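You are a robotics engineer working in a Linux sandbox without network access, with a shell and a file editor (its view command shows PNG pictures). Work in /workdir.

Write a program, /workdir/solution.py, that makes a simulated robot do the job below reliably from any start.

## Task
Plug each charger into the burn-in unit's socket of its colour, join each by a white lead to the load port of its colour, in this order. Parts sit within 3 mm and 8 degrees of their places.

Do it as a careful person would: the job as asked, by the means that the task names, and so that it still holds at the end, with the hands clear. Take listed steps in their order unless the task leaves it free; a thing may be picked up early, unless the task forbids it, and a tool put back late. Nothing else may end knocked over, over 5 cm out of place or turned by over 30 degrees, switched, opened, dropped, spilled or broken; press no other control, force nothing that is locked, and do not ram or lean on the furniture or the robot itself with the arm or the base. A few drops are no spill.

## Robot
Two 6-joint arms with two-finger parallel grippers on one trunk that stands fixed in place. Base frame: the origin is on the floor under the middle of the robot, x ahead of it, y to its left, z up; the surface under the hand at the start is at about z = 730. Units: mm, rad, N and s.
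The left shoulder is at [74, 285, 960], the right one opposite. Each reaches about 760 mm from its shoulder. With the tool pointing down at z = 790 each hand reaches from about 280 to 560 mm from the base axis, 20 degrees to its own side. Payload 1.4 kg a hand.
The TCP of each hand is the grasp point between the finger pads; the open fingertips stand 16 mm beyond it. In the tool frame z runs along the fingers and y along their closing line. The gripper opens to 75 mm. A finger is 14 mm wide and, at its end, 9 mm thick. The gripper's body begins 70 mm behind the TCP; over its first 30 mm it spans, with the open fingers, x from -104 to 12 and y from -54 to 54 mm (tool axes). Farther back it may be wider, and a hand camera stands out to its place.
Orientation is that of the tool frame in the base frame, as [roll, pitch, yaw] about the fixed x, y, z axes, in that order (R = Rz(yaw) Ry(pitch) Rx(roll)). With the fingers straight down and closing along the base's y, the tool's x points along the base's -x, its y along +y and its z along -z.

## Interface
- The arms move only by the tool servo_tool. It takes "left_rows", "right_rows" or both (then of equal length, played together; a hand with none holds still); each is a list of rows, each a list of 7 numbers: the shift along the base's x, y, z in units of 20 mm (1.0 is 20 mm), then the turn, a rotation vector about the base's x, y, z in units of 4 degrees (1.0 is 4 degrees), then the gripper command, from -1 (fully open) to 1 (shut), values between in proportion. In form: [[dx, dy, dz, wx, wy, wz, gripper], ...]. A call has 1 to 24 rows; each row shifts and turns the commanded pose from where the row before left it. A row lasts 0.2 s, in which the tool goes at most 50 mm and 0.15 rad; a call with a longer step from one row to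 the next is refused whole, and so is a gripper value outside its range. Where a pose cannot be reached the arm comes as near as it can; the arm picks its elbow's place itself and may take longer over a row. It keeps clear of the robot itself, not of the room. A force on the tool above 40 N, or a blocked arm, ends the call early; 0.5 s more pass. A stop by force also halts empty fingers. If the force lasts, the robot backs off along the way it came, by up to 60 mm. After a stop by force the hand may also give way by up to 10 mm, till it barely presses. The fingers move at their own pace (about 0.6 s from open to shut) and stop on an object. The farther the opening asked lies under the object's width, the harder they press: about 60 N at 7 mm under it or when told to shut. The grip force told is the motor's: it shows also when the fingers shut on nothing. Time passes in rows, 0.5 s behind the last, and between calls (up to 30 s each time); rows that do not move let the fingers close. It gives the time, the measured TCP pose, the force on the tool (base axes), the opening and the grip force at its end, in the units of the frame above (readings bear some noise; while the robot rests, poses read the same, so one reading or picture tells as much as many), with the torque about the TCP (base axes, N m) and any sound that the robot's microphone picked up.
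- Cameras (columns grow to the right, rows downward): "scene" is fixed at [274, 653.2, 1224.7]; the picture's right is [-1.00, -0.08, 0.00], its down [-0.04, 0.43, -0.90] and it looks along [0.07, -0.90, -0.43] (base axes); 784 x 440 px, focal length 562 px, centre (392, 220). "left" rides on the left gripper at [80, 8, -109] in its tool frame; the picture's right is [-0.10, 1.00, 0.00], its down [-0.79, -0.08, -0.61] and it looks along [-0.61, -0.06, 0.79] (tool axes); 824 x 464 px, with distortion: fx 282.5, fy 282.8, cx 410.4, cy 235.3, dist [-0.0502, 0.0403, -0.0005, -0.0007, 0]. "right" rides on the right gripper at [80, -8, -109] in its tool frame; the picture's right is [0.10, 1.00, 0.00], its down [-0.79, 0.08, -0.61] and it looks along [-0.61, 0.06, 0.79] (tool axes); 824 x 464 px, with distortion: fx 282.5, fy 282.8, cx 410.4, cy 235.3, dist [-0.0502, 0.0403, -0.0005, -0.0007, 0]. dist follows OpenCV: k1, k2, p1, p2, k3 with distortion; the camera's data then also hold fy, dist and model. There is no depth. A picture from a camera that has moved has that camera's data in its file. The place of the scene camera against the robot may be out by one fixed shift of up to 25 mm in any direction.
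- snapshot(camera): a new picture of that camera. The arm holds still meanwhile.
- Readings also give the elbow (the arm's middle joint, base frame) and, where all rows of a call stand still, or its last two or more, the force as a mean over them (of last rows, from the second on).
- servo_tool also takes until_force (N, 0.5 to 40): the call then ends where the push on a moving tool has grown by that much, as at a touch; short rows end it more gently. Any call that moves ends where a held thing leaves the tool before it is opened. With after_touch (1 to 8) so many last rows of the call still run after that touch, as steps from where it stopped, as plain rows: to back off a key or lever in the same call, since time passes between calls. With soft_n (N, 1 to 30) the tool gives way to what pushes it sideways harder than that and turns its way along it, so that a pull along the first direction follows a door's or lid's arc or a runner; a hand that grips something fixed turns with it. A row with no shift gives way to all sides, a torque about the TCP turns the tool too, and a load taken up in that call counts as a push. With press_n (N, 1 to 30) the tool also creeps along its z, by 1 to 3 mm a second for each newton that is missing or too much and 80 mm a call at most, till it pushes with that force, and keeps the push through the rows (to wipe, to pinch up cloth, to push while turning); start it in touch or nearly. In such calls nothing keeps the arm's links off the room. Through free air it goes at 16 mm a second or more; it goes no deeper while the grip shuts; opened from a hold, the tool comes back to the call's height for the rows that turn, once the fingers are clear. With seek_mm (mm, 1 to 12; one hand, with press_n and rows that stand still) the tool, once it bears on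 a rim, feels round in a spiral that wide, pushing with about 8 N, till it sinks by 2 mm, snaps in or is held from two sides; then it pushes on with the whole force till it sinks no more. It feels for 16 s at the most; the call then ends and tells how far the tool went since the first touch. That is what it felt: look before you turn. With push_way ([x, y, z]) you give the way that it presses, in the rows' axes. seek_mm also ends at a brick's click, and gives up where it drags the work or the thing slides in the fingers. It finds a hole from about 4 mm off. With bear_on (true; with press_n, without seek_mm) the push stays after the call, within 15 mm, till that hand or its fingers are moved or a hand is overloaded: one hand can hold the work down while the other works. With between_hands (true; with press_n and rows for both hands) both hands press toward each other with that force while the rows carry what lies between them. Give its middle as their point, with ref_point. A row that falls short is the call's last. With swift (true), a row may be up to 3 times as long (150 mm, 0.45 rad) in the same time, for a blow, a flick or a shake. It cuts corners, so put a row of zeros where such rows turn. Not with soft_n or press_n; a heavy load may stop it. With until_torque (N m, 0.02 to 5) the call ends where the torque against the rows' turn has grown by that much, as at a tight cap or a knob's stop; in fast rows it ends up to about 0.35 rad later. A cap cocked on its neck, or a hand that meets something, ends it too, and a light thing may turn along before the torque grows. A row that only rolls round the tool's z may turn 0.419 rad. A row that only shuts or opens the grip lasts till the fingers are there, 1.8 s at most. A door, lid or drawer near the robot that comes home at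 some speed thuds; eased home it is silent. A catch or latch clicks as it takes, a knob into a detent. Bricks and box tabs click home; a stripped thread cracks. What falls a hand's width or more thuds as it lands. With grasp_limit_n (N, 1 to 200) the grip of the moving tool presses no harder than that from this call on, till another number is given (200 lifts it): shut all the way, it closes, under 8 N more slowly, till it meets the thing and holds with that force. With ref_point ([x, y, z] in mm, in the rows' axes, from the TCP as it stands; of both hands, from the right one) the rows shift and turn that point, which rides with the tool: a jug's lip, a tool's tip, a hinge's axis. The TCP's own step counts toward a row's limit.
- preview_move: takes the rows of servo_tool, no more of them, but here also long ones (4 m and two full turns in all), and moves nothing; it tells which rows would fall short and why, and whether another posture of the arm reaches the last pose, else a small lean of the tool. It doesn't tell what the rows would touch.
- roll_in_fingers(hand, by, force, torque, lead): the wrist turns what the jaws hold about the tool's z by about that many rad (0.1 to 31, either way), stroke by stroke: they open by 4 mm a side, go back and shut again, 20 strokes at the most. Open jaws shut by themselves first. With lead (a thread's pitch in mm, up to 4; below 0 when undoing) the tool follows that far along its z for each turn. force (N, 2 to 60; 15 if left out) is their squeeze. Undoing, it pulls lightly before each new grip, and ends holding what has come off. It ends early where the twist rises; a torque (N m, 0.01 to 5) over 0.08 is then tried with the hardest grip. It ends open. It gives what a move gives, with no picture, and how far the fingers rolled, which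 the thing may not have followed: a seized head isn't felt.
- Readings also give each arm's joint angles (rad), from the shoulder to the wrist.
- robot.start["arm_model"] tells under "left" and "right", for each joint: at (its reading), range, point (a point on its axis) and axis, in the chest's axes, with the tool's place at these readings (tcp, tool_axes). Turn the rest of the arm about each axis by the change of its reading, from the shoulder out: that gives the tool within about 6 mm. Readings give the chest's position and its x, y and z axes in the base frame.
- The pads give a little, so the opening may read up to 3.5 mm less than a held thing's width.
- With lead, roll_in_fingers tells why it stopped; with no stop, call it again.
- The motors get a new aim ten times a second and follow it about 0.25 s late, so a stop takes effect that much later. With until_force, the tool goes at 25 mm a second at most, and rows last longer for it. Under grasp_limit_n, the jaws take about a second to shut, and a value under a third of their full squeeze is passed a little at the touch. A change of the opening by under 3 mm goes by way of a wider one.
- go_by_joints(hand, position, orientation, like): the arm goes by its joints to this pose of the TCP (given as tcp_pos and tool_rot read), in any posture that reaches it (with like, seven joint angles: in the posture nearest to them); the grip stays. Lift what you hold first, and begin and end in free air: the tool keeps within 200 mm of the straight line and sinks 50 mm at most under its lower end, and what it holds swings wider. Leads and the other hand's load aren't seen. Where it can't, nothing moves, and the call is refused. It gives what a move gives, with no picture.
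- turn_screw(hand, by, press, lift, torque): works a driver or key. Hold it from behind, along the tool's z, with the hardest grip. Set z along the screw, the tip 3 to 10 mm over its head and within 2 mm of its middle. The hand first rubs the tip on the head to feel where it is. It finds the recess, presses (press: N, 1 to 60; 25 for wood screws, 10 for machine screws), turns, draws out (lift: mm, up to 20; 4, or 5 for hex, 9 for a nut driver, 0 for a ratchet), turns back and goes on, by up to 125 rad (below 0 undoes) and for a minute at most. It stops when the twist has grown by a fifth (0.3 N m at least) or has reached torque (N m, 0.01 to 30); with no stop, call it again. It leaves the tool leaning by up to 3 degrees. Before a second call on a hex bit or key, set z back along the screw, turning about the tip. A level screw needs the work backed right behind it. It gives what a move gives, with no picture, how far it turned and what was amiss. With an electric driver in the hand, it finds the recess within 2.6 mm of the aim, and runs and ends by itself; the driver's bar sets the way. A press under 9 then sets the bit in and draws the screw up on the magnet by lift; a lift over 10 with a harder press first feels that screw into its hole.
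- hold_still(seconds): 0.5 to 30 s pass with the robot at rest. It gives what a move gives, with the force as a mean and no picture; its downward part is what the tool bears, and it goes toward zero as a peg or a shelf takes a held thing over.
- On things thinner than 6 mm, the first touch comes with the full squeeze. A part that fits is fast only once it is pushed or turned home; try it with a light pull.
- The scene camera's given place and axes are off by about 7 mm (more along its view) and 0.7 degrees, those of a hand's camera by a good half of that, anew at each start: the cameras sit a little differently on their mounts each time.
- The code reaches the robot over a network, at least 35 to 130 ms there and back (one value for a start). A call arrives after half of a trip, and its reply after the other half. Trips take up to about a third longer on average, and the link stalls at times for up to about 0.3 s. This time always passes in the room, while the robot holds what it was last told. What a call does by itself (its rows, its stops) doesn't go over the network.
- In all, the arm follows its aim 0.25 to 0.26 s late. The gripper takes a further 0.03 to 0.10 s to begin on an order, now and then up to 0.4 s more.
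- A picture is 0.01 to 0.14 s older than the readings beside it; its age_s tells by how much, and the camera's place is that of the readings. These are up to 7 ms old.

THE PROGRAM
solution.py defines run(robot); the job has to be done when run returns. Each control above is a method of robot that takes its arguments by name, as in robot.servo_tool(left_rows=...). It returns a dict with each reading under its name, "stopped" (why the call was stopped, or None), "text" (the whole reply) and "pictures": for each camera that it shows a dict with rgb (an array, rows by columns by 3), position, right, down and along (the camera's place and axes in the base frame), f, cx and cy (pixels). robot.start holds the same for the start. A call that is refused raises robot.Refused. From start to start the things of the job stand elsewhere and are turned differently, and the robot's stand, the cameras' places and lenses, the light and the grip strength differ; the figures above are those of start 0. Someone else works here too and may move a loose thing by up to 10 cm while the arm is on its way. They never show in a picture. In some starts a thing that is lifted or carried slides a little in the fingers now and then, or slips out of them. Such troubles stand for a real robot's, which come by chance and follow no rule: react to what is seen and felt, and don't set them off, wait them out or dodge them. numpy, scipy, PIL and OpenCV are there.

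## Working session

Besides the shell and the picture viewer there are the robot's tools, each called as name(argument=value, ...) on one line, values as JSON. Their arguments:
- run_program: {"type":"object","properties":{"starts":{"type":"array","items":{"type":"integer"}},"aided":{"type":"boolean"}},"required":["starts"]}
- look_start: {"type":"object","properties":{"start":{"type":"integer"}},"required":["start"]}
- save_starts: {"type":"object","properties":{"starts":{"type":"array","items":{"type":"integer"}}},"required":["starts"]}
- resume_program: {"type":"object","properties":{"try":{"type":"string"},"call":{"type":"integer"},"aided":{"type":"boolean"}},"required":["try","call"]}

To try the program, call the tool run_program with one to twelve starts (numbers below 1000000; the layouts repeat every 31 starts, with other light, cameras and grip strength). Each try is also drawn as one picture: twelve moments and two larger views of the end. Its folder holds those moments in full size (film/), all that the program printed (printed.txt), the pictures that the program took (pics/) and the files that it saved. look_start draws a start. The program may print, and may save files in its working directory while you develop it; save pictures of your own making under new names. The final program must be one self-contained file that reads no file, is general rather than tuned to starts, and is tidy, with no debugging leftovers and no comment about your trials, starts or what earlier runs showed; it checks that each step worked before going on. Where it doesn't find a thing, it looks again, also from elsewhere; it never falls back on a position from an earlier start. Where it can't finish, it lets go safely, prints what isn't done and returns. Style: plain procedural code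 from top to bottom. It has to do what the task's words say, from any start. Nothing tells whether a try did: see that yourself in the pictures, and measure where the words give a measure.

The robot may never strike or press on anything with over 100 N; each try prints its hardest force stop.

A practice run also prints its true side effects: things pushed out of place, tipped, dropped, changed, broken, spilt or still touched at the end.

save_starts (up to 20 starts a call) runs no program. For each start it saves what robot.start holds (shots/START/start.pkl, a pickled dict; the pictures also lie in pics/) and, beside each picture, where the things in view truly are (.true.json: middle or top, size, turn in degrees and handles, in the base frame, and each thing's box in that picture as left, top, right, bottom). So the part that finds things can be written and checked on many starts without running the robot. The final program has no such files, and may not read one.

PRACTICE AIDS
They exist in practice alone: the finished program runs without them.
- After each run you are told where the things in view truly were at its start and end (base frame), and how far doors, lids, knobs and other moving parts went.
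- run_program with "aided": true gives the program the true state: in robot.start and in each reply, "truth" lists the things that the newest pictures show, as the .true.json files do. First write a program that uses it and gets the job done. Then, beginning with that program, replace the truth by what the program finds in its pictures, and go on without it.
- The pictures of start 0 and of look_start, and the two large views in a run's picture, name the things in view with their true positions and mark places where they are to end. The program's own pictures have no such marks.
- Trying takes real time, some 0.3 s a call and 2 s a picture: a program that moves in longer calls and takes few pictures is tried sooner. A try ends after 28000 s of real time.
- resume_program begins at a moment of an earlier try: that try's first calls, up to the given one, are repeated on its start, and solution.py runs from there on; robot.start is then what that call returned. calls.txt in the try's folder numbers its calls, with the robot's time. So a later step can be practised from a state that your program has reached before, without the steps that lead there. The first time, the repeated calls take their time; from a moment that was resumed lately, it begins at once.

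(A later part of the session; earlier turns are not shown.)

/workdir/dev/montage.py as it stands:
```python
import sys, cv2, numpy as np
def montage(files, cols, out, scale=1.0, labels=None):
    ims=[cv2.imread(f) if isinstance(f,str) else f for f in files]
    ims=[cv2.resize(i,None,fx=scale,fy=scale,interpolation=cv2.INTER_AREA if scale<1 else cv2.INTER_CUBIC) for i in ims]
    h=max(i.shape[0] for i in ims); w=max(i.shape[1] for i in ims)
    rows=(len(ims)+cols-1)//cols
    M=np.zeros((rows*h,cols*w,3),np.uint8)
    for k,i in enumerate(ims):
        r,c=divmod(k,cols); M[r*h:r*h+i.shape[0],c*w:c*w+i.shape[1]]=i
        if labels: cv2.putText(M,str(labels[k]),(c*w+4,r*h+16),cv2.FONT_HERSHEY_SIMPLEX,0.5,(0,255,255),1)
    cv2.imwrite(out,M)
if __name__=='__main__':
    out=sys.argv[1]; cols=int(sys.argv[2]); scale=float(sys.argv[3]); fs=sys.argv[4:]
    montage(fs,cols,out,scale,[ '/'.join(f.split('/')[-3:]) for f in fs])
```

View /workdir/dev/a.png

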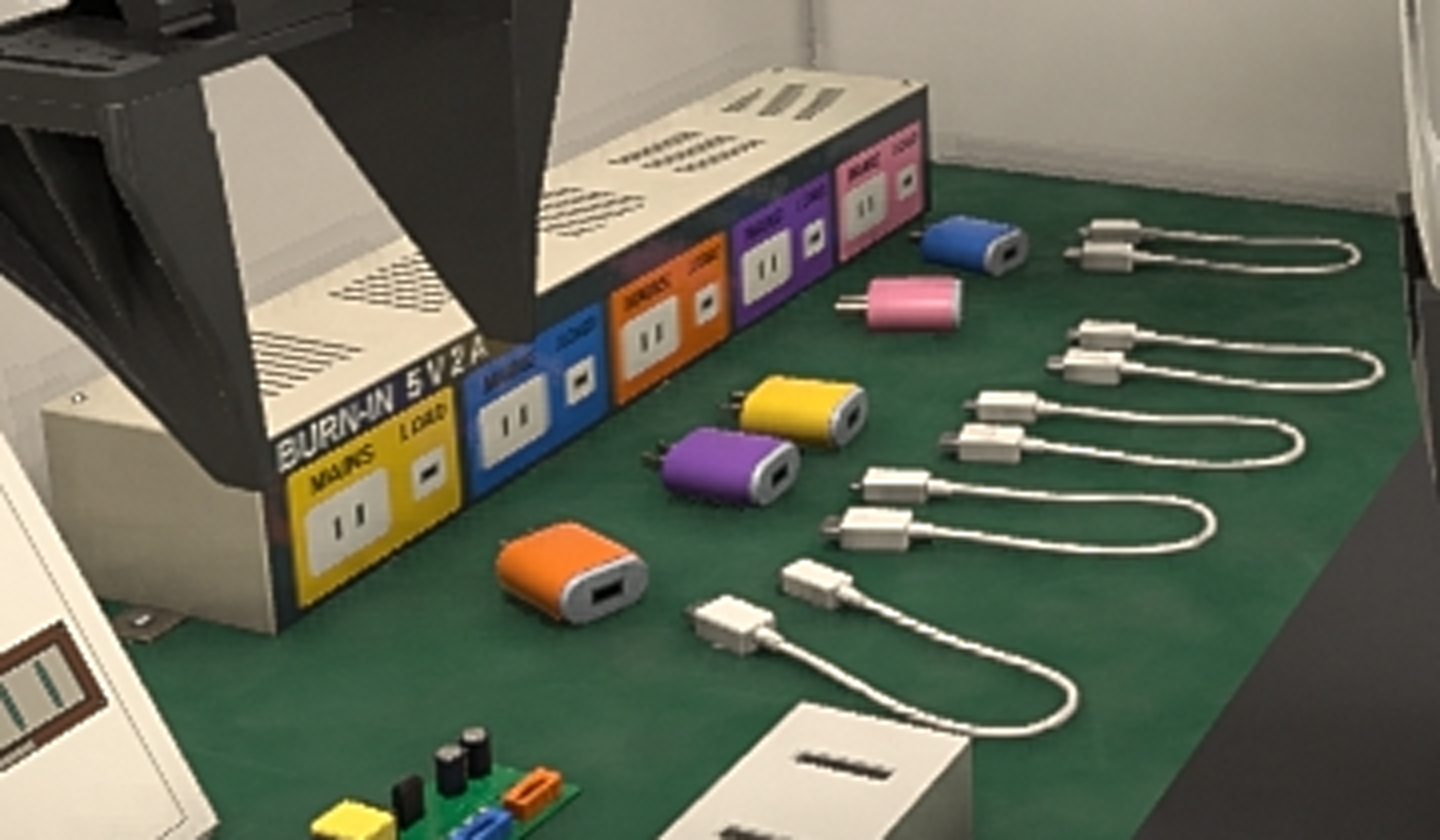

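View /workdir/dev/b.png

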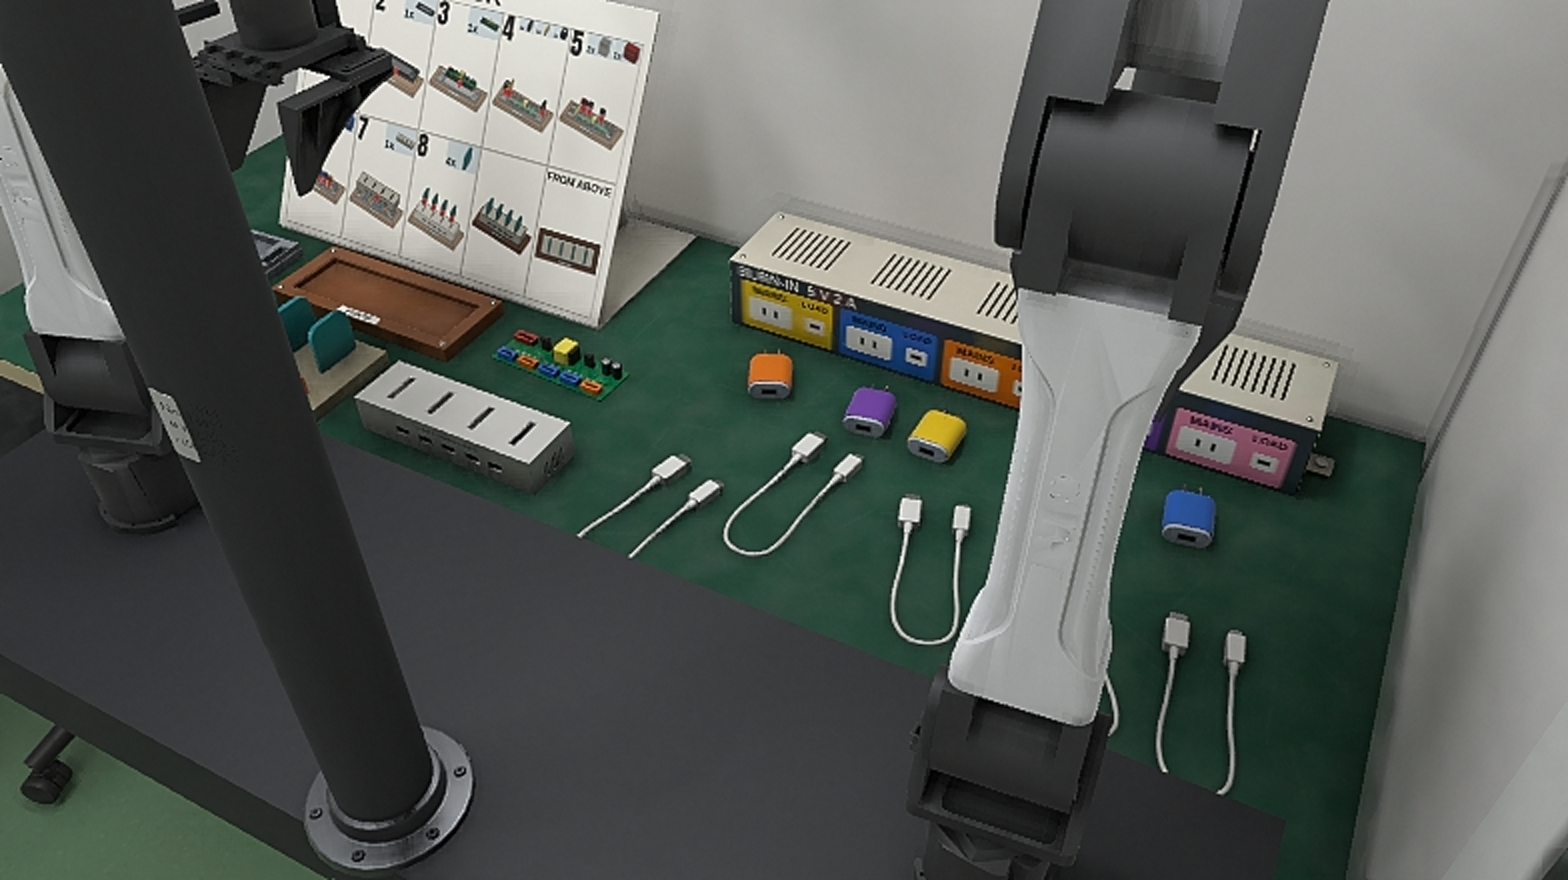

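```bash
cd /workdir; cat > dev/lib0.py <<'E'
import numpy as np, cv2, pickle, time
from scipy.spatial.transform import Rotation as Rot
np.set_printoptions(precision=2, suppress=True, linewidth=200)
def Rtool(tilt=0.0, yaw=0.0):
    R0=np.diag([-1.0,1.0,-1.0])
    return Rot.from_euler('z',yaw,degrees=True).as_matrix()@Rot.from_euler('y',-tilt,degrees=True).as_matrix()@R0
def pose(r,h):
    return np.array(r[h+'_tcp_pos'],float), Rot.from_euler('xyz',r[h+'_tool_rot']).as_matrix()
def rows_between(p0,R0,p1,R1,g,step=30.0,astep=6.0,hold=0):
    d=p1-p0; w=Rot.from_matrix(R1@R0.T).as_rotvec(degrees=True)
    n=int(max(1,np.ceil(np.linalg.norm(d)/step),np.ceil(np.linalg.norm(w)/astep)))
    return [list(d/n/20)+list(w/n/4)+[g] for _ in range(n)]+[[0]*6+[g]]*hold
E
cat dev/lib0.py - > solution.py <<'E'
def run(robot):
    h='right'
    r=robot.start
    p,R=pose(r,h)
    log=[]
    def go(p1,R1,g=-1,hold=0,**k):
        nonlocal p,R,r
        p1=np.array(p1,float)
        t=time.time()
        r=robot.servo_tool(right_rows=rows_between(p,R,p1,R1,g,hold=hold),**k)
        p,R=p1,R1
        q,Q=pose(r,h)
        print('cmd',p,'err',q-p,'rot err',Rot.from_matrix(Q@R.T).as_rotvec(degrees=True),'F',r[h+'_contact_force'],'t',r['time_s'],r['stopped'],list(r['pictures']),round(time.time()-t,2))
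    def snap(c='right'):
        t=time.time()
        s=robot.snapshot(camera=c); log.append(s); print('snap',round(time.time()-t,2),list(s.keys()))
    go(p,R); print(r['text'])
    go([400,-240,900],Rtool()); print(r['text'])
    go(p,R); go(p,R)
    snap(); print(log[-1]['text'])
    go([420,-240,860],Rtool(25)); snap()
    go([520,-240,800],Rtool(25)); snap(); snap('scene')
    go([520,-140,800],Rtool(25)); snap()
    go([520,-40,800],Rtool(25)); snap(); snap('scene')
    go([520,-40,800],Rtool(0)); snap(); snap('scene')
    go([520,-140,800],Rtool(0)); snap()
    for i in range(6): go(p+[0,1,0],R)
    for i in range(10): go(p+[0,-1,0],R)
    for i in range(6): go(p+[0,0,1],R)
    for i in range(10): go(p+[0,0,-1],R)
    for i in range(6): go(p+[1,0,0],R)
    for i in range(10): go(p+[-1,0,0],R)
    go([390,-170,790],Rtool(20),g=0.3); snap()
    go([390,-170,790],Rtool(20),g=1,hold=3); snap()
    print(r.get('truth'))
    pickle.dump(log,open('log1.pkl','wb'))
E
```

```text
(no output)
```

run_program(starts=[0], aided=true)

```text
start 0: the program ran to its end; ended at 58 s after 72 calls; force stops 0; side effects: none; picture: runs/003_start0/film.png
truly, at the start (base frame, mm): yellow charger middle [513.0, -128.0, 740.0], turned -67.0 degrees; blue charger middle [503.0, -332.0, 740.0], turned -87.0 degrees; orange charger middle [493.0, 44.0, 740.0], turned -122.0 degrees; purple charger middle [507.0, -26.0, 740.0], turned -87.0 degrees; pink charger middle [516.0, -240.0, 740.0], turned -94.0 degrees; white lead middle [381.0, 133.0, 733.0]; wide usb plug middle [463.0, 146.0, 735.0], turned -96.0 degrees; narrow usb plug middle [457.0, 104.0, 735.0], turned -96.0 degrees; white lead middle [312.0, -32.0, 733.0]; wide usb plug middle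 [379.0, 16.0, 735.0], turned -69.0 degrees; narrow usb plug middle [393.0, -24.0, 735.0], turned -69.0 degrees; white lead middle [319.0, -143.0, 733.0]; wide usb plug middle [401.0, -134.0, 735.0], turned -99.0 degrees; narrow usb plug middle [393.0, -175.0, 735.0], turned -99.0 degrees; white lead middle [317.0, -255.0, 733.0]; wide usb plug middle [393.0, -220.0, 735.0], turned -81.0 degrees
truly, at the end (base frame, mm): yellow charger middle [513.0, -128.0, 740.0], turned -67.0 degrees; blue charger middle [503.0, -332.0, 740.0], turned -87.0 degrees; orange charger middle [493.0, 44.0, 740.0], turned -122.0 degrees; purple charger middle [507.0, -26.0, 740.0], turned -87.0 degrees; pink charger middle [516.0, -240.0, 740.0], turned -94.0 degrees; white lead middle [381.0, 133.0, 733.0]; wide usb plug middle [463.0, 146.0, 735.0], turned -96.0 degrees; narrow usb plug middle [457.0, 104.0, 735.0], turned -96.0 degrees; white lead middle [312.0, -32.0, 733.0]; wide usb plug middle [379.0, 16.0, 735.0], turned -69.0 degrees; narrow usb plug middle [393.0, -24.0, 735.0], turned -69.0 degrees; white lead middle [319.0, -143.0, 733.0]; wide usb plug middle [401.0, -134.0, 735.0], turned -99.0 degrees; narrow usb plug middle [393.0, -175.0, 735.0], turned -99.0 degrees; white lead middle [317.0, -255.0, 733.0]; wide usb plug middle [393.0, -220.0, 735.0], turned -81.0 degrees
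 'text', 'taken', 'truth', 'pictures']
[{'name': 'yellow charger', 'centre': [513.0, -128.0, 740.0], 'size': [38.0, 20.0, 60.0], 'yaw': -67.0, 'tilt': 90, 'foot_top_z': [730.0, 750.0]}, {'name': 'blue charger', 'centre': [503.0, -332.0, 740.0], 'size': [38.0, 20.0, 60.0], 'yaw': -87.0, 'tilt': 90, 'foot_top_z': [730.0, 750.0]}, {'name': 'orange charger', 'centre': [493.0, 44.0, 740.0], 'size': [38.0, 20.0, 60.0], 'yaw': -122.0, 'tilt': 90, 'foot_top_z': [730.0, 750.0]}, {'name': 'purple charger', 'centre': [507.0, -26.0, 740.0], 'size': [38.0, 20.0, 60.0], 'yaw': -87.0, 'tilt': 90, 'foot_top_z': [730.0, 750.0]}, {'name': 'pink charger', 'centre': [516.0, -240.0, 740.0], 'size': [38.0, 20.0, 60.0], 'yaw': -94.0, 'tilt': 90, 'foot_top_z': [730.0, 750.0]}, {'name': 'white lead', 'centre': [381.0, 133.0, 733.0], 'corners': [[340.0, 151.0, 732.0], [337.0, 118.0, 732.0], [438.0, 106.0, 735.0], [442.0, 148.0, 735.0]], 'top_z': 735.0}, {'name': 'wide usb plug', 'centre': [463.0, 146.0, 735.0], 'size': [17.0, 11.0, 45.0], 'yaw': -96.0, 'tilt': 90, 'foot_top_z': [730.0, 741.0]}, {'name': 'narrow usb plug', 'centre': [457.0, 104.0, 735.0], 'size': [13.0, 10.0, 42.0], 'yaw': -96.0, 'tilt': 90, 'foot_top_z': [730.0, 740.0]}, {'name': 'white lead', 'centre': [312.0, -32.0, 733.0], 'corners': [[360.0, 9.0, 735.0], [267.0, -34.0, 732.0], [279.0, -65.0, 732.0], [375.0, -30.0, 735.0]], 'top_z': 735.0}, {'name': 'wide usb plug', 'centre': [379.0, 16.0, 735.0], 'size': [17.0, 11.0, 45.0], 'yaw': -69.0, 'tilt': 90, 'foot_top_z': [730.0, 741.0]}, {'name': 'narrow usb plug', 'centre': [393.0, -24.0, 735.0], 'size': [13.0, 10.0, 42.0], 'yaw': -69.0, 'tilt': 90, 'foot_top_z': [730.0, 740.0]}, {'name': 'white lead', 'centre': [319.0, -143.0, 733.0], 'corners': [[279.0, -122.0, 732.0], [274.0, -155.0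, 732.0], [374.0, -172.0, 735.0], [381.0, -131.0, 735.0]], 'top_z': 735.0}, {'name': 'wide usb plug', 'centre': [401.0, -134.0, 735.0], 'size': [17.0, 11.0, 45.0], 'yaw': -99.0, 'tilt': 90, 'foot_top_z': [730.0, 741.0]}, {'name': 'narrow usb plug', 'centre': [393.0, -175.0, 735.0], 'size': [13.0, 10.0, 42.0], 'yaw': -99.0, 'tilt': 90, 'foot_top_z': [730.0, 740.0]}, {'name': 'white lead', 'centre': [317.0, -255.0, 733.0], 'corners': [[373.0, -224.0, 735.0], [273.0, -247.0, 732.0], [277.0, -280.0, 733.0], [378.0, -267.0, 736.0]], 'top_z': 736.0}, {'name': 'wide usb plug', 'centre': [393.0, -220.0, 735.0], 'size': [17.0, 11.0, 45.0], 'yaw': -81.0, 'tilt': 90, 'foot_top_z': [730.0, 741.0]}]
```

```bash
cd /workdir; ls runs/003_start0 runs/003_start0/pics; cut -c1-260 runs/003_start0/printed.txt | head -150; head -20 runs/003_start0/calls.txt
```

```text
runs/003_start0:
calls.txt
film
film.png
log1.pkl
pics
printed.txt
solution.py

runs/003_start0/pics:
000_left.json
000_left.png
000_right.json
000_right.png
000_scene.json
000_scene.png
005_right.json
005_right.png
008_right.json
008_right.png
010_right.json
010_right.png
011_scene.json
011_scene.png
013_right.json
013_right.png
015_right.json
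015_right.png
016_scene.json
016_scene.png
018_right.json
018_right.png
019_scene.json
019_scene.png
021_right.json
021_right.png
078_right.json
078_right.png
081_right.json
081_right.png
cmd [ 313.1 -240.9 1021.9] err [0.1 0.  0. ] rot err [ 0.06 -0.06  0.  ] F [0.0, -0.1, -0.5] t 0.8 None [] 0.97
time_s: 0.8
left_tcp_pos: [273.4, 22.7, 977.9]
left_tool_rot: [-3.138, 0.008, 3.131]
left_contact_force: [-0.4, -0.5, 0.3]
left_mean force: [-0.06, 0.26, 0.05]
left_ft_torque: [-0.02, 0.01, 0.01]
left_grip_width: 75.1
left_grip_force: 0.0
left_joint angles: [0.826, 0.41, 0.0, 1.337, 1.388, 1.574, 0.815]
left_elbow: [144.4, 208.8, 1199.8]
right_tcp_pos: [313.2, -240.9, 1021.9]
right_tool_rot: [3.135, 0.004, -3.134]
right_contact_force: [0.0, -0.1, -0.5]
right_mean force: [-0.25, 0.05, 0.21]
right_ft_torque: [0.0, -0.01, 0.0]
right_grip_width: 75.0
right_grip_force: 0.1
right_joint angles: [0.194, 0.126, 0.0, 1.525, 1.487, 1.566, 0.187]
right_elbow: [110.1, -289.4, 1222.8]
right joints allow a turn about the tool's z of: [1.92, -2.269]
chest position: [-0.0, -0.1, 959.9]
chest axes: [[1.0, 0.0, 0.0], [0.0, 1.0, 0.0], [0.0, 0.0, 1.0]]
cmd [ 400. -240.  900.] err [-4.6 -0.5  1.6] rot err [ 0.1   0.92 -0.49] F [-2.1, 0.6, -0.1] t 2.5 None [] 1.69
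time_s: 2.5
left_tcp_pos: [273.4, 22.7, 977.9]
left_tool_rot: [-3.138, 0.008, 3.131]
left_contact_force: [-0.6, 1.5, -0.1]
left_ft_torque: [-0.02, -0.01, -0.04]
left_grip_width: 75.1
left_grip_force: 0.0
left_joint angles: [0.826, 0.41, 0.0, 1.337, 1.388, 1.574, 0.815]
left_elbow: [144.4, 208.8, 1199.8]
right_tcp_pos: [395.4, -240.5, 901.6]
right_tool_rot: [3.14, -0.016, 3.133]
right_contact_force: [-2.1, 0.6, -0.1]
right_ft_torque: [0.0, 0.04, -0.04]
right_grip_width: 75.0
right_grip_force: 0.0
right_joint angles: [0.154, 0.476, 0.0, 1.55, 1.131, 1.567, 0.162]
right_elbow: [201.0, -280.8, 1194.5]
right joints allow a turn about the tool's z of: [1.92, -2.269]
chest position: [-0.0, -0.1, 959.9]
chest axes: [[1.0, 0.0, 0.0], [0.0, 1.0, 0.0], [0.0, 0.0, 1.0]]
cmd [ 400. -240.  900.] err [-1.6 -0.4  1.1] rot err [ 0.15  0.4  -0.49] F [-2.4, 0.2, -0.2] t 3.3 None [] 0.69
cmd [ 400. -240.  900.] err [-1.5 -0.4  1.1] rot err [ 0.21  0.29 -0.49] F [-2.9, -0.3, -0.8] t 4.1 None [] 0.7
snap 2.44 ['stopped', 'text', 'taken', 'truth', 'pictures']
taken
cmd [ 420. -240.  860.] err [-8.1 -0.5 -3.7] rot err [0.08 2.37 0.24] F [2.1, -0.5, -0.9] t 5.9 None [] 2.03
snap 6.15 ['stopped', 'text', 'taken', 'truth', 'pictures']
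cmd [ 520. -240.  800.] err [-0.3 -0.6  0.7] rot err [-0.19 -0.21 -0.29] F [-1.7, 0.3, -0.2] t 7.5 None [] 1.44
snap 3.03 ['stopped', 'text', 'taken', 'truth', 'pictures']
snap 2.42 ['stopped', 'text', 'taken', 'truth', 'pictures']
cmd [ 520. -140.  800.] err [1.  3.3 2.2] rot err [ 0.55 -0.61  1.27] F [-3.1, -0.8, -0.5] t 9.3 None [] 1.29
snap 2.72 ['stopped', 'text', 'taken', 'truth', 'pictures']
cmd [520. -40. 800.] err [1.5 3.2 2.3] rot err [ 0.81 -0.78  1.16] F [-3.0, -1.1, -0.4] t 10.8 None [] 1.27
snap 2.54 ['stopped', 'text', 'taken', 'truth', 'pictures']
snap 2.05 ['stopped', 'text', 'taken', 'truth', 'pictures']
cmd [520. -40. 800.] err [36.7 17.1 26.7] rot err [  3.25 -20.53  -0.1 ] F [-0.8, 3.9, 24.9] t 12.7 None [] 1.53
snap 2.45 ['stopped', 'text', 'taken', 'truth', 'pictures']
snap 1.83 ['stopped', 'text', 'taken', 'truth', 'pictures']
cmd [ 520. -140.  800.] err [-7.1 -2.9 -2.8] rot err [-1.18 -8.47 -0.86] F [2.3, 0.4, -0.4] t 14.4 None [] 1.11
snap 2.13 ['stopped', 'text', 'taken', 'truth', 'pictures']
cmd [ 520. -139.  800.] err [-1.5 -1.9 -1. ] rot err [-0.47 -9.91 -0.41] F [1.3, 0.7, -1.1] t 15.4 None [] 0.93
cmd [ 520. -138.  800.] err [-1.1 -2.2 -0.6] rot err [-0.47 -9.97 -0.41] F [-1.9, -1.5, -0.4] t 16.2 None [] 0.75
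cmd [ 520. -137.  800.] err [ 1.  -1.1  1.3] rot err [ -0.22 -10.48  -0.22] F [-3.9, -0.6, 0.4] t 17.1 None [] 0.85
cmd [ 520. -136.  800.] err [ 1.4 -0.6  0.8] rot err [ -0.22 -10.48  -0.22] F [-2.9, -1.0, 0.1] t 18.0 None [] 1.05
cmd [ 520. -135.  800.] err [ 1.1 -0.7  0.8] rot err [ -0.21 -10.48  -0.11] F [-2.7, -1.1, -0.2] t 18.8 None [] 1.71
cmd [ 520. -134.  800.] err [ 0.7 -0.9  1. ] rot err [ -0.2  -10.49   0.07] F [-1.9, -1.5, 0.3] t 19.6 None [] 0.92
cmd [ 520. -135.  800.] err [ 0.8 -0.5  0.5] rot err [ -0.21 -10.43  -0.05] F [-3.6, -1.9, 0.2] t 20.5 None [] 1.13
cmd [ 520. -136.  800.] err [ 0.  -0.4  0.3] rot err [ -0.21 -10.31  -0.11] F [1.4, -0.1, 0.1] t 21.3 None [] 1.01
cmd [ 520. -137.  800.] err [ 0.1 -0.3  0.1] rot err [ -0.33 -10.2   -0.12] F [2.1, 0.1, -1.1] t 22.1 None [] 0.96
cmd [ 520. -138.  800.] err [-0.2  0.2  0. ] rot err [ -0.34 -10.2   -0.23] F [1.1, -0.1, 0.4] t 23.0 None [] 0.94
cmd [ 520. -139.  800.] err [-0.7 -0.2 -0.9] rot err [ -0.34 -10.03  -0.29] F [2.8, 0.8, 0.1] t 23.8 None [] 0.75
cmd [ 520. -140.  800.] err [-1.5 -0.4 -1.8] rot err [-0.41 -9.8  -0.41] F [1.9, 1.5, -0.6] t 24.6 None [] 1.91
cmd [ 520. -141.  800.] err [-1.9  0.2 -2.1] rot err [-0.41 -9.68 -0.41] F [3.4, 0.8, -0.3] t 25.5 None [] 0.71
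cmd [ 520. -142.  800.] err [-3.  -0.7 -3.1] rot err [-0.52 -9.51 -0.42] F [3.8, 1.2, -0.6] t 26.3 None [] 0.7
cmd [ 520. -143.  800.] err [-2.9 -0.2 -2.9] rot err [-0.52 -9.51 -0.42] F [4.1, 2.0, 0.3] t 27.2 None [] 0.78
cmd [ 520. -144.  800.] err [-2.8 -0.8 -2.6] rot err [-0.52 -9.51 -0.42] F [3.0, 1.9, -0.4] t 28.0 None [] 0.87
cmd [ 520. -144.  801.] err [-1.8 -1.1 -3.1] rot err [-0.52 -9.68 -0.42] F [-0.5, -0.3, -1.1] t 28.8 None [] 0.91
cmd [ 520. -144.  802.] err [-1.1 -1.3 -3.2] rot err [-0.41 -9.8  -0.47] F [2.1, 0.9, -0.6] t 29.6 None [] 0.98
cmd [ 520. -144.  803.] err [-0.7 -0.8 -3.3] rot err [-0.41 -9.91 -0.47] F [-0.3, 0.8, -2.1] t 30.5 None [] 1.66
cmd [ 520. -144.  804.] err [-0.5 -0.7 -4.1] rot err [-0.41 -9.91 -0.47] F [-0.4, -0.5, -0.7] t 31.3 None [] 0.86
cmd [ 520. -144.  805.] err [ 0.7 -0.7 -3.2] rot err [ -0.36 -10.08  -0.46] F [0.5, 0.1, -0.4] t 32.1 None [] 0.85
cmd [ 520. -144.  806.] err [-0.6 -0.4 -3.6] rot err [-0.46 -9.97 -0.3 ] F [3.5, 1.4, -0.3] t 33.0 None [] 1.05
cmd [ 520. -144.  805.] err [-0.5 -0.4 -2.7] rot err [-0.46 -9.97 -0.3 ] F [1.0, 0.8, -0.8] t 33.8 None [] 0.88
cmd [ 520. -144.  804.] err [-1.1 -0.9 -2.6] rot err [-0.47 -9.8  -0.41] F [3.1, 0.7, -0.3] t 34.7 None [] 1.11
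cmd [ 520. -144.  803.] err [-1.2 -0.7 -1.8] rot err [-0.46 -9.8  -0.36] F [0.0, 0.2, -0.4] t 35.5 None [] 0.91
cmd [ 520. -144.  802.] err [-1.3 -0.5 -0.9] rot err [-0.46 -9.8  -0.36] F [1.8, 0.6, -0.8] t 36.3 None [] 1.6
cmd [ 520. -144.  801.] err [-1.3 -0.5  0. ] rot err [-0.46 -9.8  -0.36] F [0.4, -0.1, 0.2] t 37.2 None [] 0.97
cmd [ 520. -144.  800.] err [-0.9 -0.5  0.6] rot err [-0.46 -9.91 -0.36] F [1.3, 1.0, 0.9] t 38.0 None [] 1.06
cmd [ 520. -144.  799.] err [-0.5 -0.5  1. ] rot err [-0.35 -9.97 -0.35] F [0.7, 0.5, 0.9] t 38.9 None [] 1.03
cmd [ 520. -144.  798.] err [-1.4 -1.2  0.5] rot err [-0.47 -9.8  -0.41] F [2.2, -0.6, 0.5] t 39.7 None [] 0.77
cmd [ 520. -144.  797.] err [-1.  -1.1  0.4] rot err [ -0.41 -10.03  -0.41] F [2.1, -0.1, 0.3] t 40.5 None [] 0.95
cmd [ 520. -144.  796.] err [-0.8 -0.8  1.1] rot err [-0.35 -9.97 -0.4 ] F [-2.9, -1.8, 0.5] t 41.4 None [] 1.0
cmd [ 521. -144.  796.] err [-1.5 -1.1  1. ] rot err [-0.35 -9.97 -0.4 ] F [-1.6, -0.3, 0.2] t 42.2 None [] 1.85
cmd [ 522. -144.  796.] err [-0.7 -1.3  0.9] rot err [ -0.36 -10.2   -0.46] F [-3.9, -0.1, -0.4] t 43.0 None [] 1.02
cmd [ 523. -144.  796.] err [ 1.2 -0.1  0.4] rot err [ -0.24 -10.6   -0.4 ] F [-4.1, -0.4, 0.2] t 43.9 None [] 1.01
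cmd [ 524. -144.  796.] err [ 1.2 -0.1  0.7] rot err [ -0.13 -10.6   -0.39] F [-3.6, -0.7, 0.1] t 44.7 None [] 0.9
cmd [ 525. -144.  796.] err [1.4 0.4 0.5] rot err [ -0.14 -10.6   -0.5 ] F [-3.9, -1.3, -0.1] t 45.6 None [] 1.0
cmd [ 526. -144.  796.] err [1.1 0.7 1.5] rot err [ -0.13 -10.6   -0.39] F [-3.9, -1.3, -0.4] t 46.4 None [] 0.89
cmd [ 525. -144.  796.] err [ 1.5 -0.3  1.2] rot err [ -0.25 -10.48  -0.51] F [-0.1, 0.8, 1.7] t 47.2 None [] 1.34
cmd [ 524. -144.  796.] err [-1.2 -1.1 -1.4] rot err [-0.41 -9.8  -0.41] F [3.7, 1.7, -0.6] t 48.1 None [] 1.58
cmd [ 523. -144.  796.] err [-0.6 -1.  -1.7] rot err [-0.41 -9.68 -0.47] F [2.8, 1.1, 0.1] t 48.9 None [] 0.91
cmd [ 522. -144.  796.] err [-1.3 -1.6 -3.5] rot err [-0.51 -9.51 -0.3 ] F [4.3, 1.0, -1.0] t 49.7 None [] 0.94
cmd [ 521. -144.  796.] err [-1.4 -1.7 -3.3] rot err [-0.51 -9.51 -0.3 ] F [4.2, 0.6, -0.4] t 50.6 None [] 0.85
cmd [ 520. -144.  796.] err [-2.2 -2.4 -4.4] rot err [-0.51 -9.4  -0.3 ] F [3.2, 1.5, 0.2] t 51.4 None [] 1.09
cmd [ 519. -144.  796.] err [-1.9 -1.6 -3.8] rot err [-0.51 -9.51 -0.25] F [4.0, 1.2, -1.0] t 52.2 None [] 1.04
cmd [ 518. -144.  796.] err [-1.8 -1.9 -3.1] rot err [-0.51 -9.51 -0.25] F [3.9, 1.6, 0.1] t 53.1 None [] 0.86
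cmd [ 517. -144.  796.] err [-1.5 -1.7 -3.2] rot err [-0.5  -9.51 -0.13] F [4.6, 1.4, -1.4] t 53.9 None [] 1.74
cmd [ 516. -144.  796.] err [-1.5 -1.6 -3.7] rot err [-0.5  -9.51 -0.13] F [4.4, 1.1, -0.6] t 54.7 None [] 0.99
cmd [ 390. -170.  790.] err [-11.   -2.7  -4.6] rot err [-0.59 -7.34  0.83] F [0.8, -0.1, -0.7] t 56.4 None [] 2.08
snap 2.03 ['stopped', 'text', 'taken', 'truth', 'pictures']
cmd [ 390. -170.  790.] err [-3.3  0.  -1.9] rot err [ 0.02 -9.39  0.48] F [-0.1, 0.0, -1.6] t 58.1 None [] 1.88
snap 5.18 ['stopped', 'text', 'taken', 'truth', 'pictures']
[{'name': 'yellow charger', 'centre': [513.0, -128.0, 740.0], 'size': [38.0, 20.0, 60.0], 'yaw': -67.0, 'tilt': 90, 'foot_top_z': [730.0, 750.0]}, {'name': 'blue charger', 'centre': [503.0, -332.0, 740.0], 'size': [38.0, 20.0, 60.0], 'yaw': -87.0, 'tilt': 90, 
1 0.8 s servo_tool
2 2.5 s servo_tool
3 3.3 s servo_tool
4 4.1 s servo_tool
5 4.2 s snapshot
6 5.9 s servo_tool
7 6.0 s snapshot
8 7.5 s servo_tool
9 7.6 s snapshot
10 7.8 s snapshot
11 9.3 s servo_tool
12 9.4 s snapshot
13 10.8 s servo_tool
14 10.9 s snapshot
15 11.2 s snapshot
16 12.7 s servo_tool
17 12.8 s snapshot
18 12.9 s snapshot
19 14.4 s servo_tool
20 14.5 s snapshot
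```

```bash
cd /workdir; python3 dev/montage.py dev/m.png 2 1.0 runs/003_start0/pics/{005_right,008_right,010_right,011_scene,015_right,016_scene,018_right,019_scene}.png
```

```text
(no output)
```

View /workdir/dev/m.png

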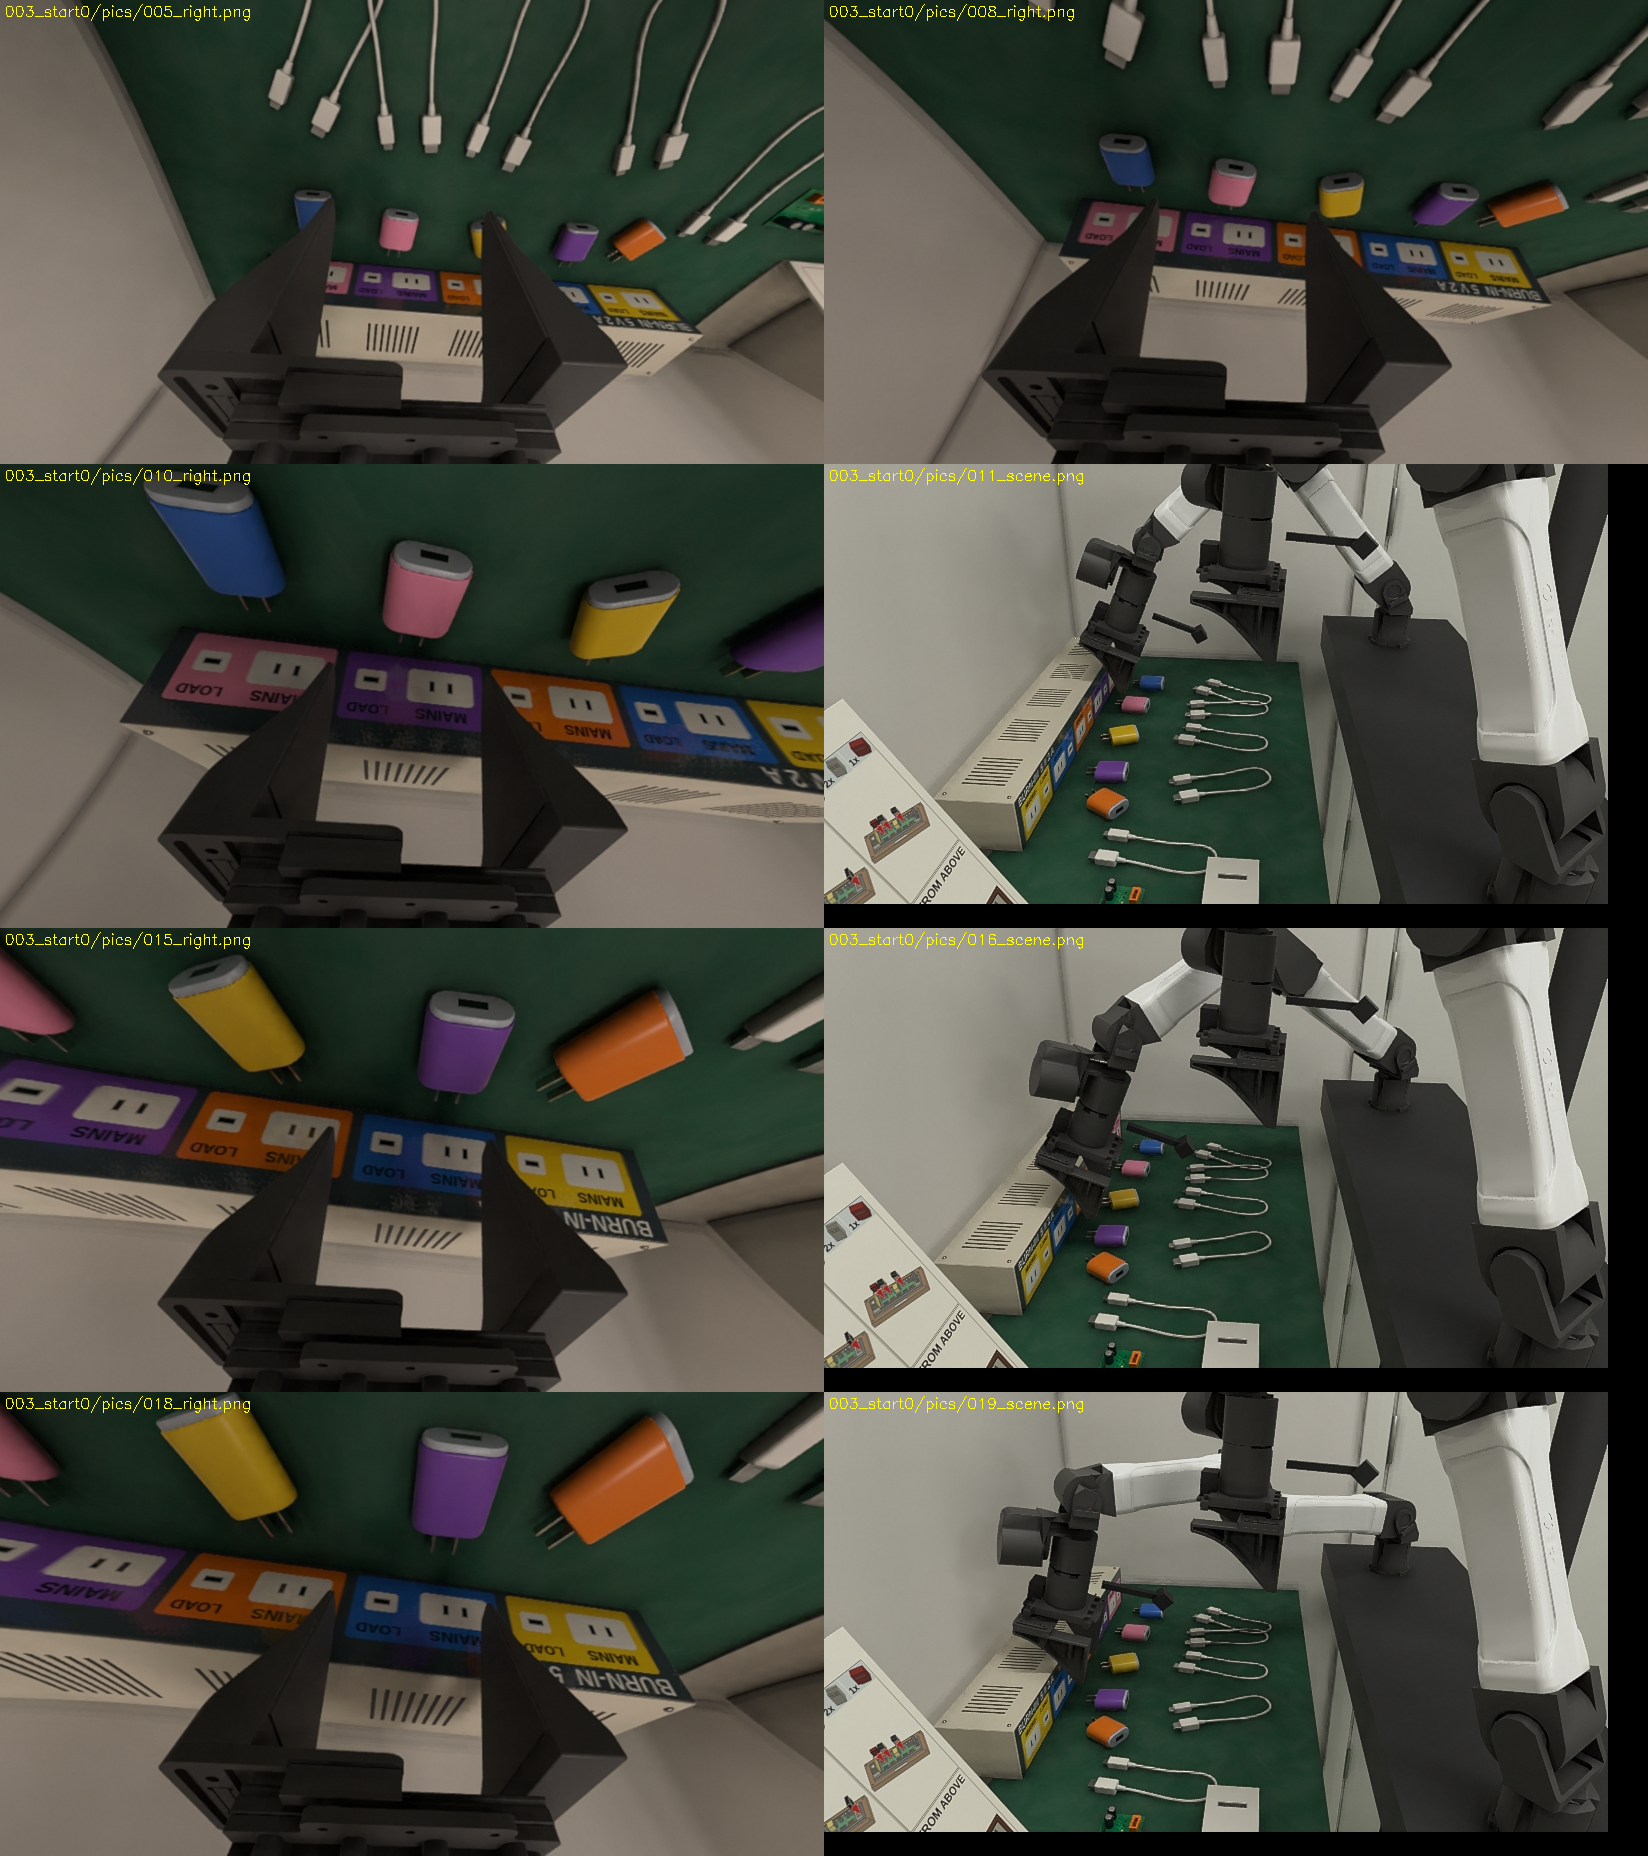

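```bash
cd /workdir; cat > dev/kin.py <<'E'
import numpy as np, pickle
from scipy.spatial.transform import Rotation as Rot
class Arm:
    def __init__(s,m,chest=(0,0,960)):
        idx=[0,1,3,4,5,6]
        s.at=np.array(m['at'])[idx]; s.rng=np.array(m['range'])[idx]
        s.pt=np.array(m['point'])[idx]+chest; s.ax=np.array(m['axis'])[idx]
        s.ax/=np.linalg.norm(s.ax,axis=1)[:,None]
        s.tcp=np.array(m['tcp'])+chest; s.R=np.array(m['tool_axes']).T
    def fk(s,q):
        R=np.eye(3); t=np.zeros(3); P=[];A=[]
        for i in range(6):
            P.append(R@s.pt[i]+t); A.append(R@s.ax[i])
            Ri=Rot.from_rotvec(s.ax[i]*(q[i]-s.at[i])).as_matrix()
            t=t+R@(s.pt[i]-Ri@s.pt[i]); R=R@Ri
        p=R@s.tcp+t
        P=np.array(P);A=np.array(A)
        J=np.vstack([np.cross(A,p-P).T,A.T])
        return p,R@s.R,J,P
    def ik(s,p,R,q=None):
        q=s.at.copy() if q is None else q.copy()
        for it in range(100):
            p0,R0,J,_=s.fk(q)
            e=np.r_[p-p0,200*Rot.from_matrix(R@R0.T).as_rotvec()]
            J=J.copy();J[3:]*=200
            dq=np.linalg.solve(J.T@J+100*np.eye(6),J.T@e)
            dq*=min(1,0.3/np.abs(dq).max())
            q=np.clip(q+dq,s.rng[:,0],s.rng[:,1])
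            if np.abs(dq).max()<1e-5: break
        return q,np.linalg.norm(e)
E
python3 - <<'E'
import sys; sys.path.insert(0,'dev')
from kin import *; from lib0 import *
d=pickle.load(open('shots/0/start.pkl','rb'))
A=Arm(d['arm_model']['right'])
print(np.linalg.norm(np.diff(A.pt,axis=0),axis=1))
for tilt in (20,25,30,35,40):
  print('tilt',tilt)
  for x,z in ((300,745),(400,745),(520,745),(560,765),(590,765)):
    print(x,[ (y,np.round(A.ik(np.array([x,y,z]),Rtool(tilt))[0][2],2).item(),round(A.ik(np.array([x,y,z]),Rtool(tilt))[1])) for y in (-450,-300,-150,-50,0,50,100)])
for p in ([300,-300,745],[400,0,745],[560,-300,765],[560,0,765]):
    q,e=A.ik(np.array(p),Rtool(30)); print(p,q,e); print(A.fk(q)[2][:3])
E
```

```text
[ 45.52 263.97 252.23  83.87  52.96]
tilt 20
300 [(-450, 2.46, 0), (-300, 2.67, 0), (-150, 2.46, 0), (-50, 2.14, 0), (0, 1.94, 0), (50, 1.71, 0), (100, 1.44, 0)]
400 [(-450, 2.07, 0), (-300, 2.23, 0), (-150, 2.07, 0), (-50, 1.78, 0), (0, 1.59, 0), (50, 1.34, 0), (100, 1.0, 0)]
520 [(-450, 1.44, 0), (-300, 1.61, 0), (-150, 1.44, 0), (-50, 1.11, 0), (0, 0.81, 0), (50, 0.39, 8), (100, 0.35, 33)]
560 [(-450, 1.14, 0), (-300, 1.33, 0), (-150, 1.14, 0), (-50, 0.67, 0), (0, 0.33, 12), (50, 0.45, 31), (100, 0.19, 53)]
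590 [(-450, 0.83, 0), (-300, 1.08, 0), (-150, 0.83, 0), (-50, 0.41, 12), (0, 0.21, 28), (50, 0.17, 50), (100, 0.13, 73)]
tilt 25
300 [(-450, 2.53, 0), (-300, 2.75, 0), (-150, 2.53, 0), (-50, 2.21, 0), (0, 2.01, 0), (50, 1.77, 0), (100, 1.5, 0)]
400 [(-450, 2.16, 0), (-300, 2.33, 0), (-150, 2.16, 0), (-50, 1.87, 0), (0, 1.68, 0), (50, 1.44, 0), (100, 1.13, 0)]
520 [(-450, 1.57, 0), (-300, 1.73, 0), (-150, 1.57, 0), (-50, 1.26, 0), (0, 1.01, 0), (50, 0.56, 0), (100, 0.46, 20)]
560 [(-450, 1.3, 0), (-300, 1.48, 0), (-150, 1.3, 0), (-50, 0.93, 0), (0, 0.49, 0), (50, 0.33, 20), (100, 0.33, 44)]
590 [(-450, 1.06, 0), (-300, 1.26, 0), (-150, 1.06, 0), (-50, 0.5, 0), (0, 0.33, 17), (50, 0.04, 37), (100, 0.18, 59)]
tilt 30
300 [(-450, 2.6, 0), (-300, 2.84, 0), (-150, 2.6, 0), (-50, 2.27, 0), (0, 2.06, 0), (50, 1.83, 0), (100, 1.56, 0)]
400 [(-450, 2.25, 0), (-300, 2.42, 0), (-150, 2.25, 0), (-50, 1.96, 0), (0, 1.76, 0), (50, 1.53, 0), (100, 1.24, 0)]
520 [(-450, 1.69, 0), (-300, 1.85, 0), (-150, 1.69, 0), (-50, 1.4, 0), (0, 1.17, 0), (50, 0.84, 0), (100, 0.1, 10)]
560 [(-450, 1.45, 0), (-300, 1.61, 0), (-150, 1.45, 0), (-50, 1.12, 0), (0, 0.82, 0), (50, 0.36, 7), (100, 0.35, 32)]
590 [(-450, 1.24, 0), (-300, 1.42, 0), (-150, 1.24, 0), (-50, 0.84, 0), (0, 0.24, 2), (50, 0.33, 25), (100, 0.48, 46)]
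tilt 35
300 [(-450, 2.67, 0), (-300, 2.92, 0), (-150, 2.67, 0), (-50, 2.32, 0), (0, 2.12, 0), (50, 1.88, 0), (100, 1.62, 0)]
400 [(-450, 2.33, 0), (-300, 2.51, 0), (-150, 2.33, 0), (-50, 2.04, 0), (0, 1.84, 0), (50, 1.61, 0), (100, 1.33, 0)]
520 [(-450, 1.8, 0), (-300, 1.95, 0), (-150, 1.8, 0), (-50, 1.52, 0), (0, 1.31, 0), (50, 1.02, 0), (100, 0.45, 0)]
560 [(-450, 1.57, 0), (-300, 1.73, 0), (-150, 1.57, 0), (-50, 1.27, 0), (0, 1.02, 0), (50, 0.59, 0), (100, 0.45, 19)]
590 [(-450, 1.39, 0), (-300, 1.55, 0), (-150, 1.39, 0), (-50, 1.05, 0), (0, 0.72, 0), (50, 0.44, 12), (100, 0.35, 37)]
tilt 40
300 [(-450, 2.73, 0), (-300, 3.0, 0), (-150, 2.73, 0), (-50, 2.37, 0), (0, 2.16, 0), (50, 1.93, 0), (100, 1.66, 0)]
400 [(-450, 2.41, 0), (-300, 2.59, 0), (-150, 2.4, 0), (-50, 2.11, 0), (0, 1.92, 0), (50, 1.69, 0), (100, 1.42, 0)]
520 [(-450, 1.9, 0), (-300, 2.05, 0), (-150, 1.9, 0), (-50, 1.62, 0), (0, 1.42, 0), (50, 1.16, 0), (100, 0.75, 0)]
560 [(-450, 1.69, 0), (-300, 1.84, 0), (-150, 1.69, 0), (-50, 1.4, 0), (0, 1.18, 0), (50, 0.85, 0), (100, 0.07, 9)]
590 [(-450, 1.51, 0), (-300, 1.67, 0), (-150, 1.51, 0), (-50, 1.2, 0), (0, 0.94, 0), (50, 0.38, 0), (100, 0.45, 24)]
[300, -300, 745] [ 0.    0.24  2.84 -0.47  1.57  0.  ] 2.184595900596229e-05
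[[  -0.   -215.   -471.15 -230.08   -0.     -0.05]
 [ 240.     -0.03   -0.06   -0.03 -166.31   44.09]
 [   0.   -220.02 -156.22  -82.04    0.04   -0.03]]
[400, 0, 745] [0.79 0.78 1.76 0.21 1.94 0.72] 2.7867682766312362e-05
[[-300.   -150.75 -282.61 -164.49  109.74   -0.05]
 [ 340.   -153.3  -287.38 -167.27 -124.81   44.09]
 [   0.   -432.31 -247.07  -59.34   29.75   -0.03]]
[560, -300, 765] [0.   0.82 1.61 0.19 1.57 0.  ] 0.0006680948041987788
[[  -0.   -195.   -375.94 -230.08   -0.01   -0.05]
 [ 500.     -0.01   -0.02   -0.01 -166.31   44.09]
 [   0.   -480.02 -287.81  -82.04    0.04   -0.03]]
[560, 0, 765] [0.58 1.21 0.82 0.66 1.85 0.52] 0.00011416184731079177
[[-300.   -162.8  -240.81 -194.24   82.33   -0.05]
 [ 500.   -107.34 -158.78 -128.07 -144.42   44.09]
 [   0.   -562.58 -315.7   -69.72   22.33   -0.03]]
```

save_starts(starts=[31,32,33,34,35,36,37,38,39,40,41,42,43,44,45,46,47,48,49,50])

```text
shots/31: start.pkl, pics/000_scene.true.json, pics/000_right.true.json, pics/000_left.true.json
shots/32: start.pkl, pics/000_scene.true.json, pics/000_right.true.json, pics/000_left.true.json
shots/33: start.pkl, pics/000_scene.true.json, pics/000_right.true.json, pics/000_left.true.json
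shots/34: start.pkl, pics/000_scene.true.json, pics/000_right.true.json, pics/000_left.true.json
shots/35: start.pkl, pics/000_scene.true.json, pics/000_right.true.json, pics/000_left.true.json
shots/36: start.pkl, pics/000_scene.true.json, pics/000_right.true.json, pics/000_left.true.json
shots/37: start.pkl, pics/000_scene.true.json, pics/000_right.true.json, pics/000_left.true.json
shots/38: start.pkl, pics/000_scene.true.json, pics/000_right.true.json, pics/000_left.true.json
shots/39: start.pkl, pics/000_scene.true.json, pics/000_right.true.json, pics/000_left.true.json
shots/40: start.pkl, pics/000_scene.true.json, pics/000_right.true.json, pics/000_left.true.json
shots/41: start.pkl, pics/000_scene.true.json, pics/000_right.true.json, pics/000_left.true.json
shots/42: start.pkl, pics/000_scene.true.json, pics/000_right.true.json, pics/000_left.true.json
shots/43: start.pkl, pics/000_scene.true.json, pics/000_right.true.json, pics/000_left.true.json
shots/44: start.pkl, pics/000_scene.true.json, pics/000_right.true.json, pics/000_left.true.json
shots/45: start.pkl, pics/000_scene.true.json, pics/000_right.true.json, pics/000_left.true.json
shots/46: start.pkl, pics/000_scene.true.json, pics/000_right.true.json, pics/000_left.true.json
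shots/47: start.pkl, pics/000_scene.true.json, pics/000_right.true.json, pics/000_left.true.json
shots/48: start.pkl, pics/000_scene.true.json, pics/000_right.true.json, pics/000_left.true.json
shots/49: start.pkl, pics/000_scene.true.json, pics/000_right.true.json, pics/000_left.true.json
shots/50: start.pkl, pics/000_scene.true.json, pics/000_right.true.json, pics/000_left.true.json
```

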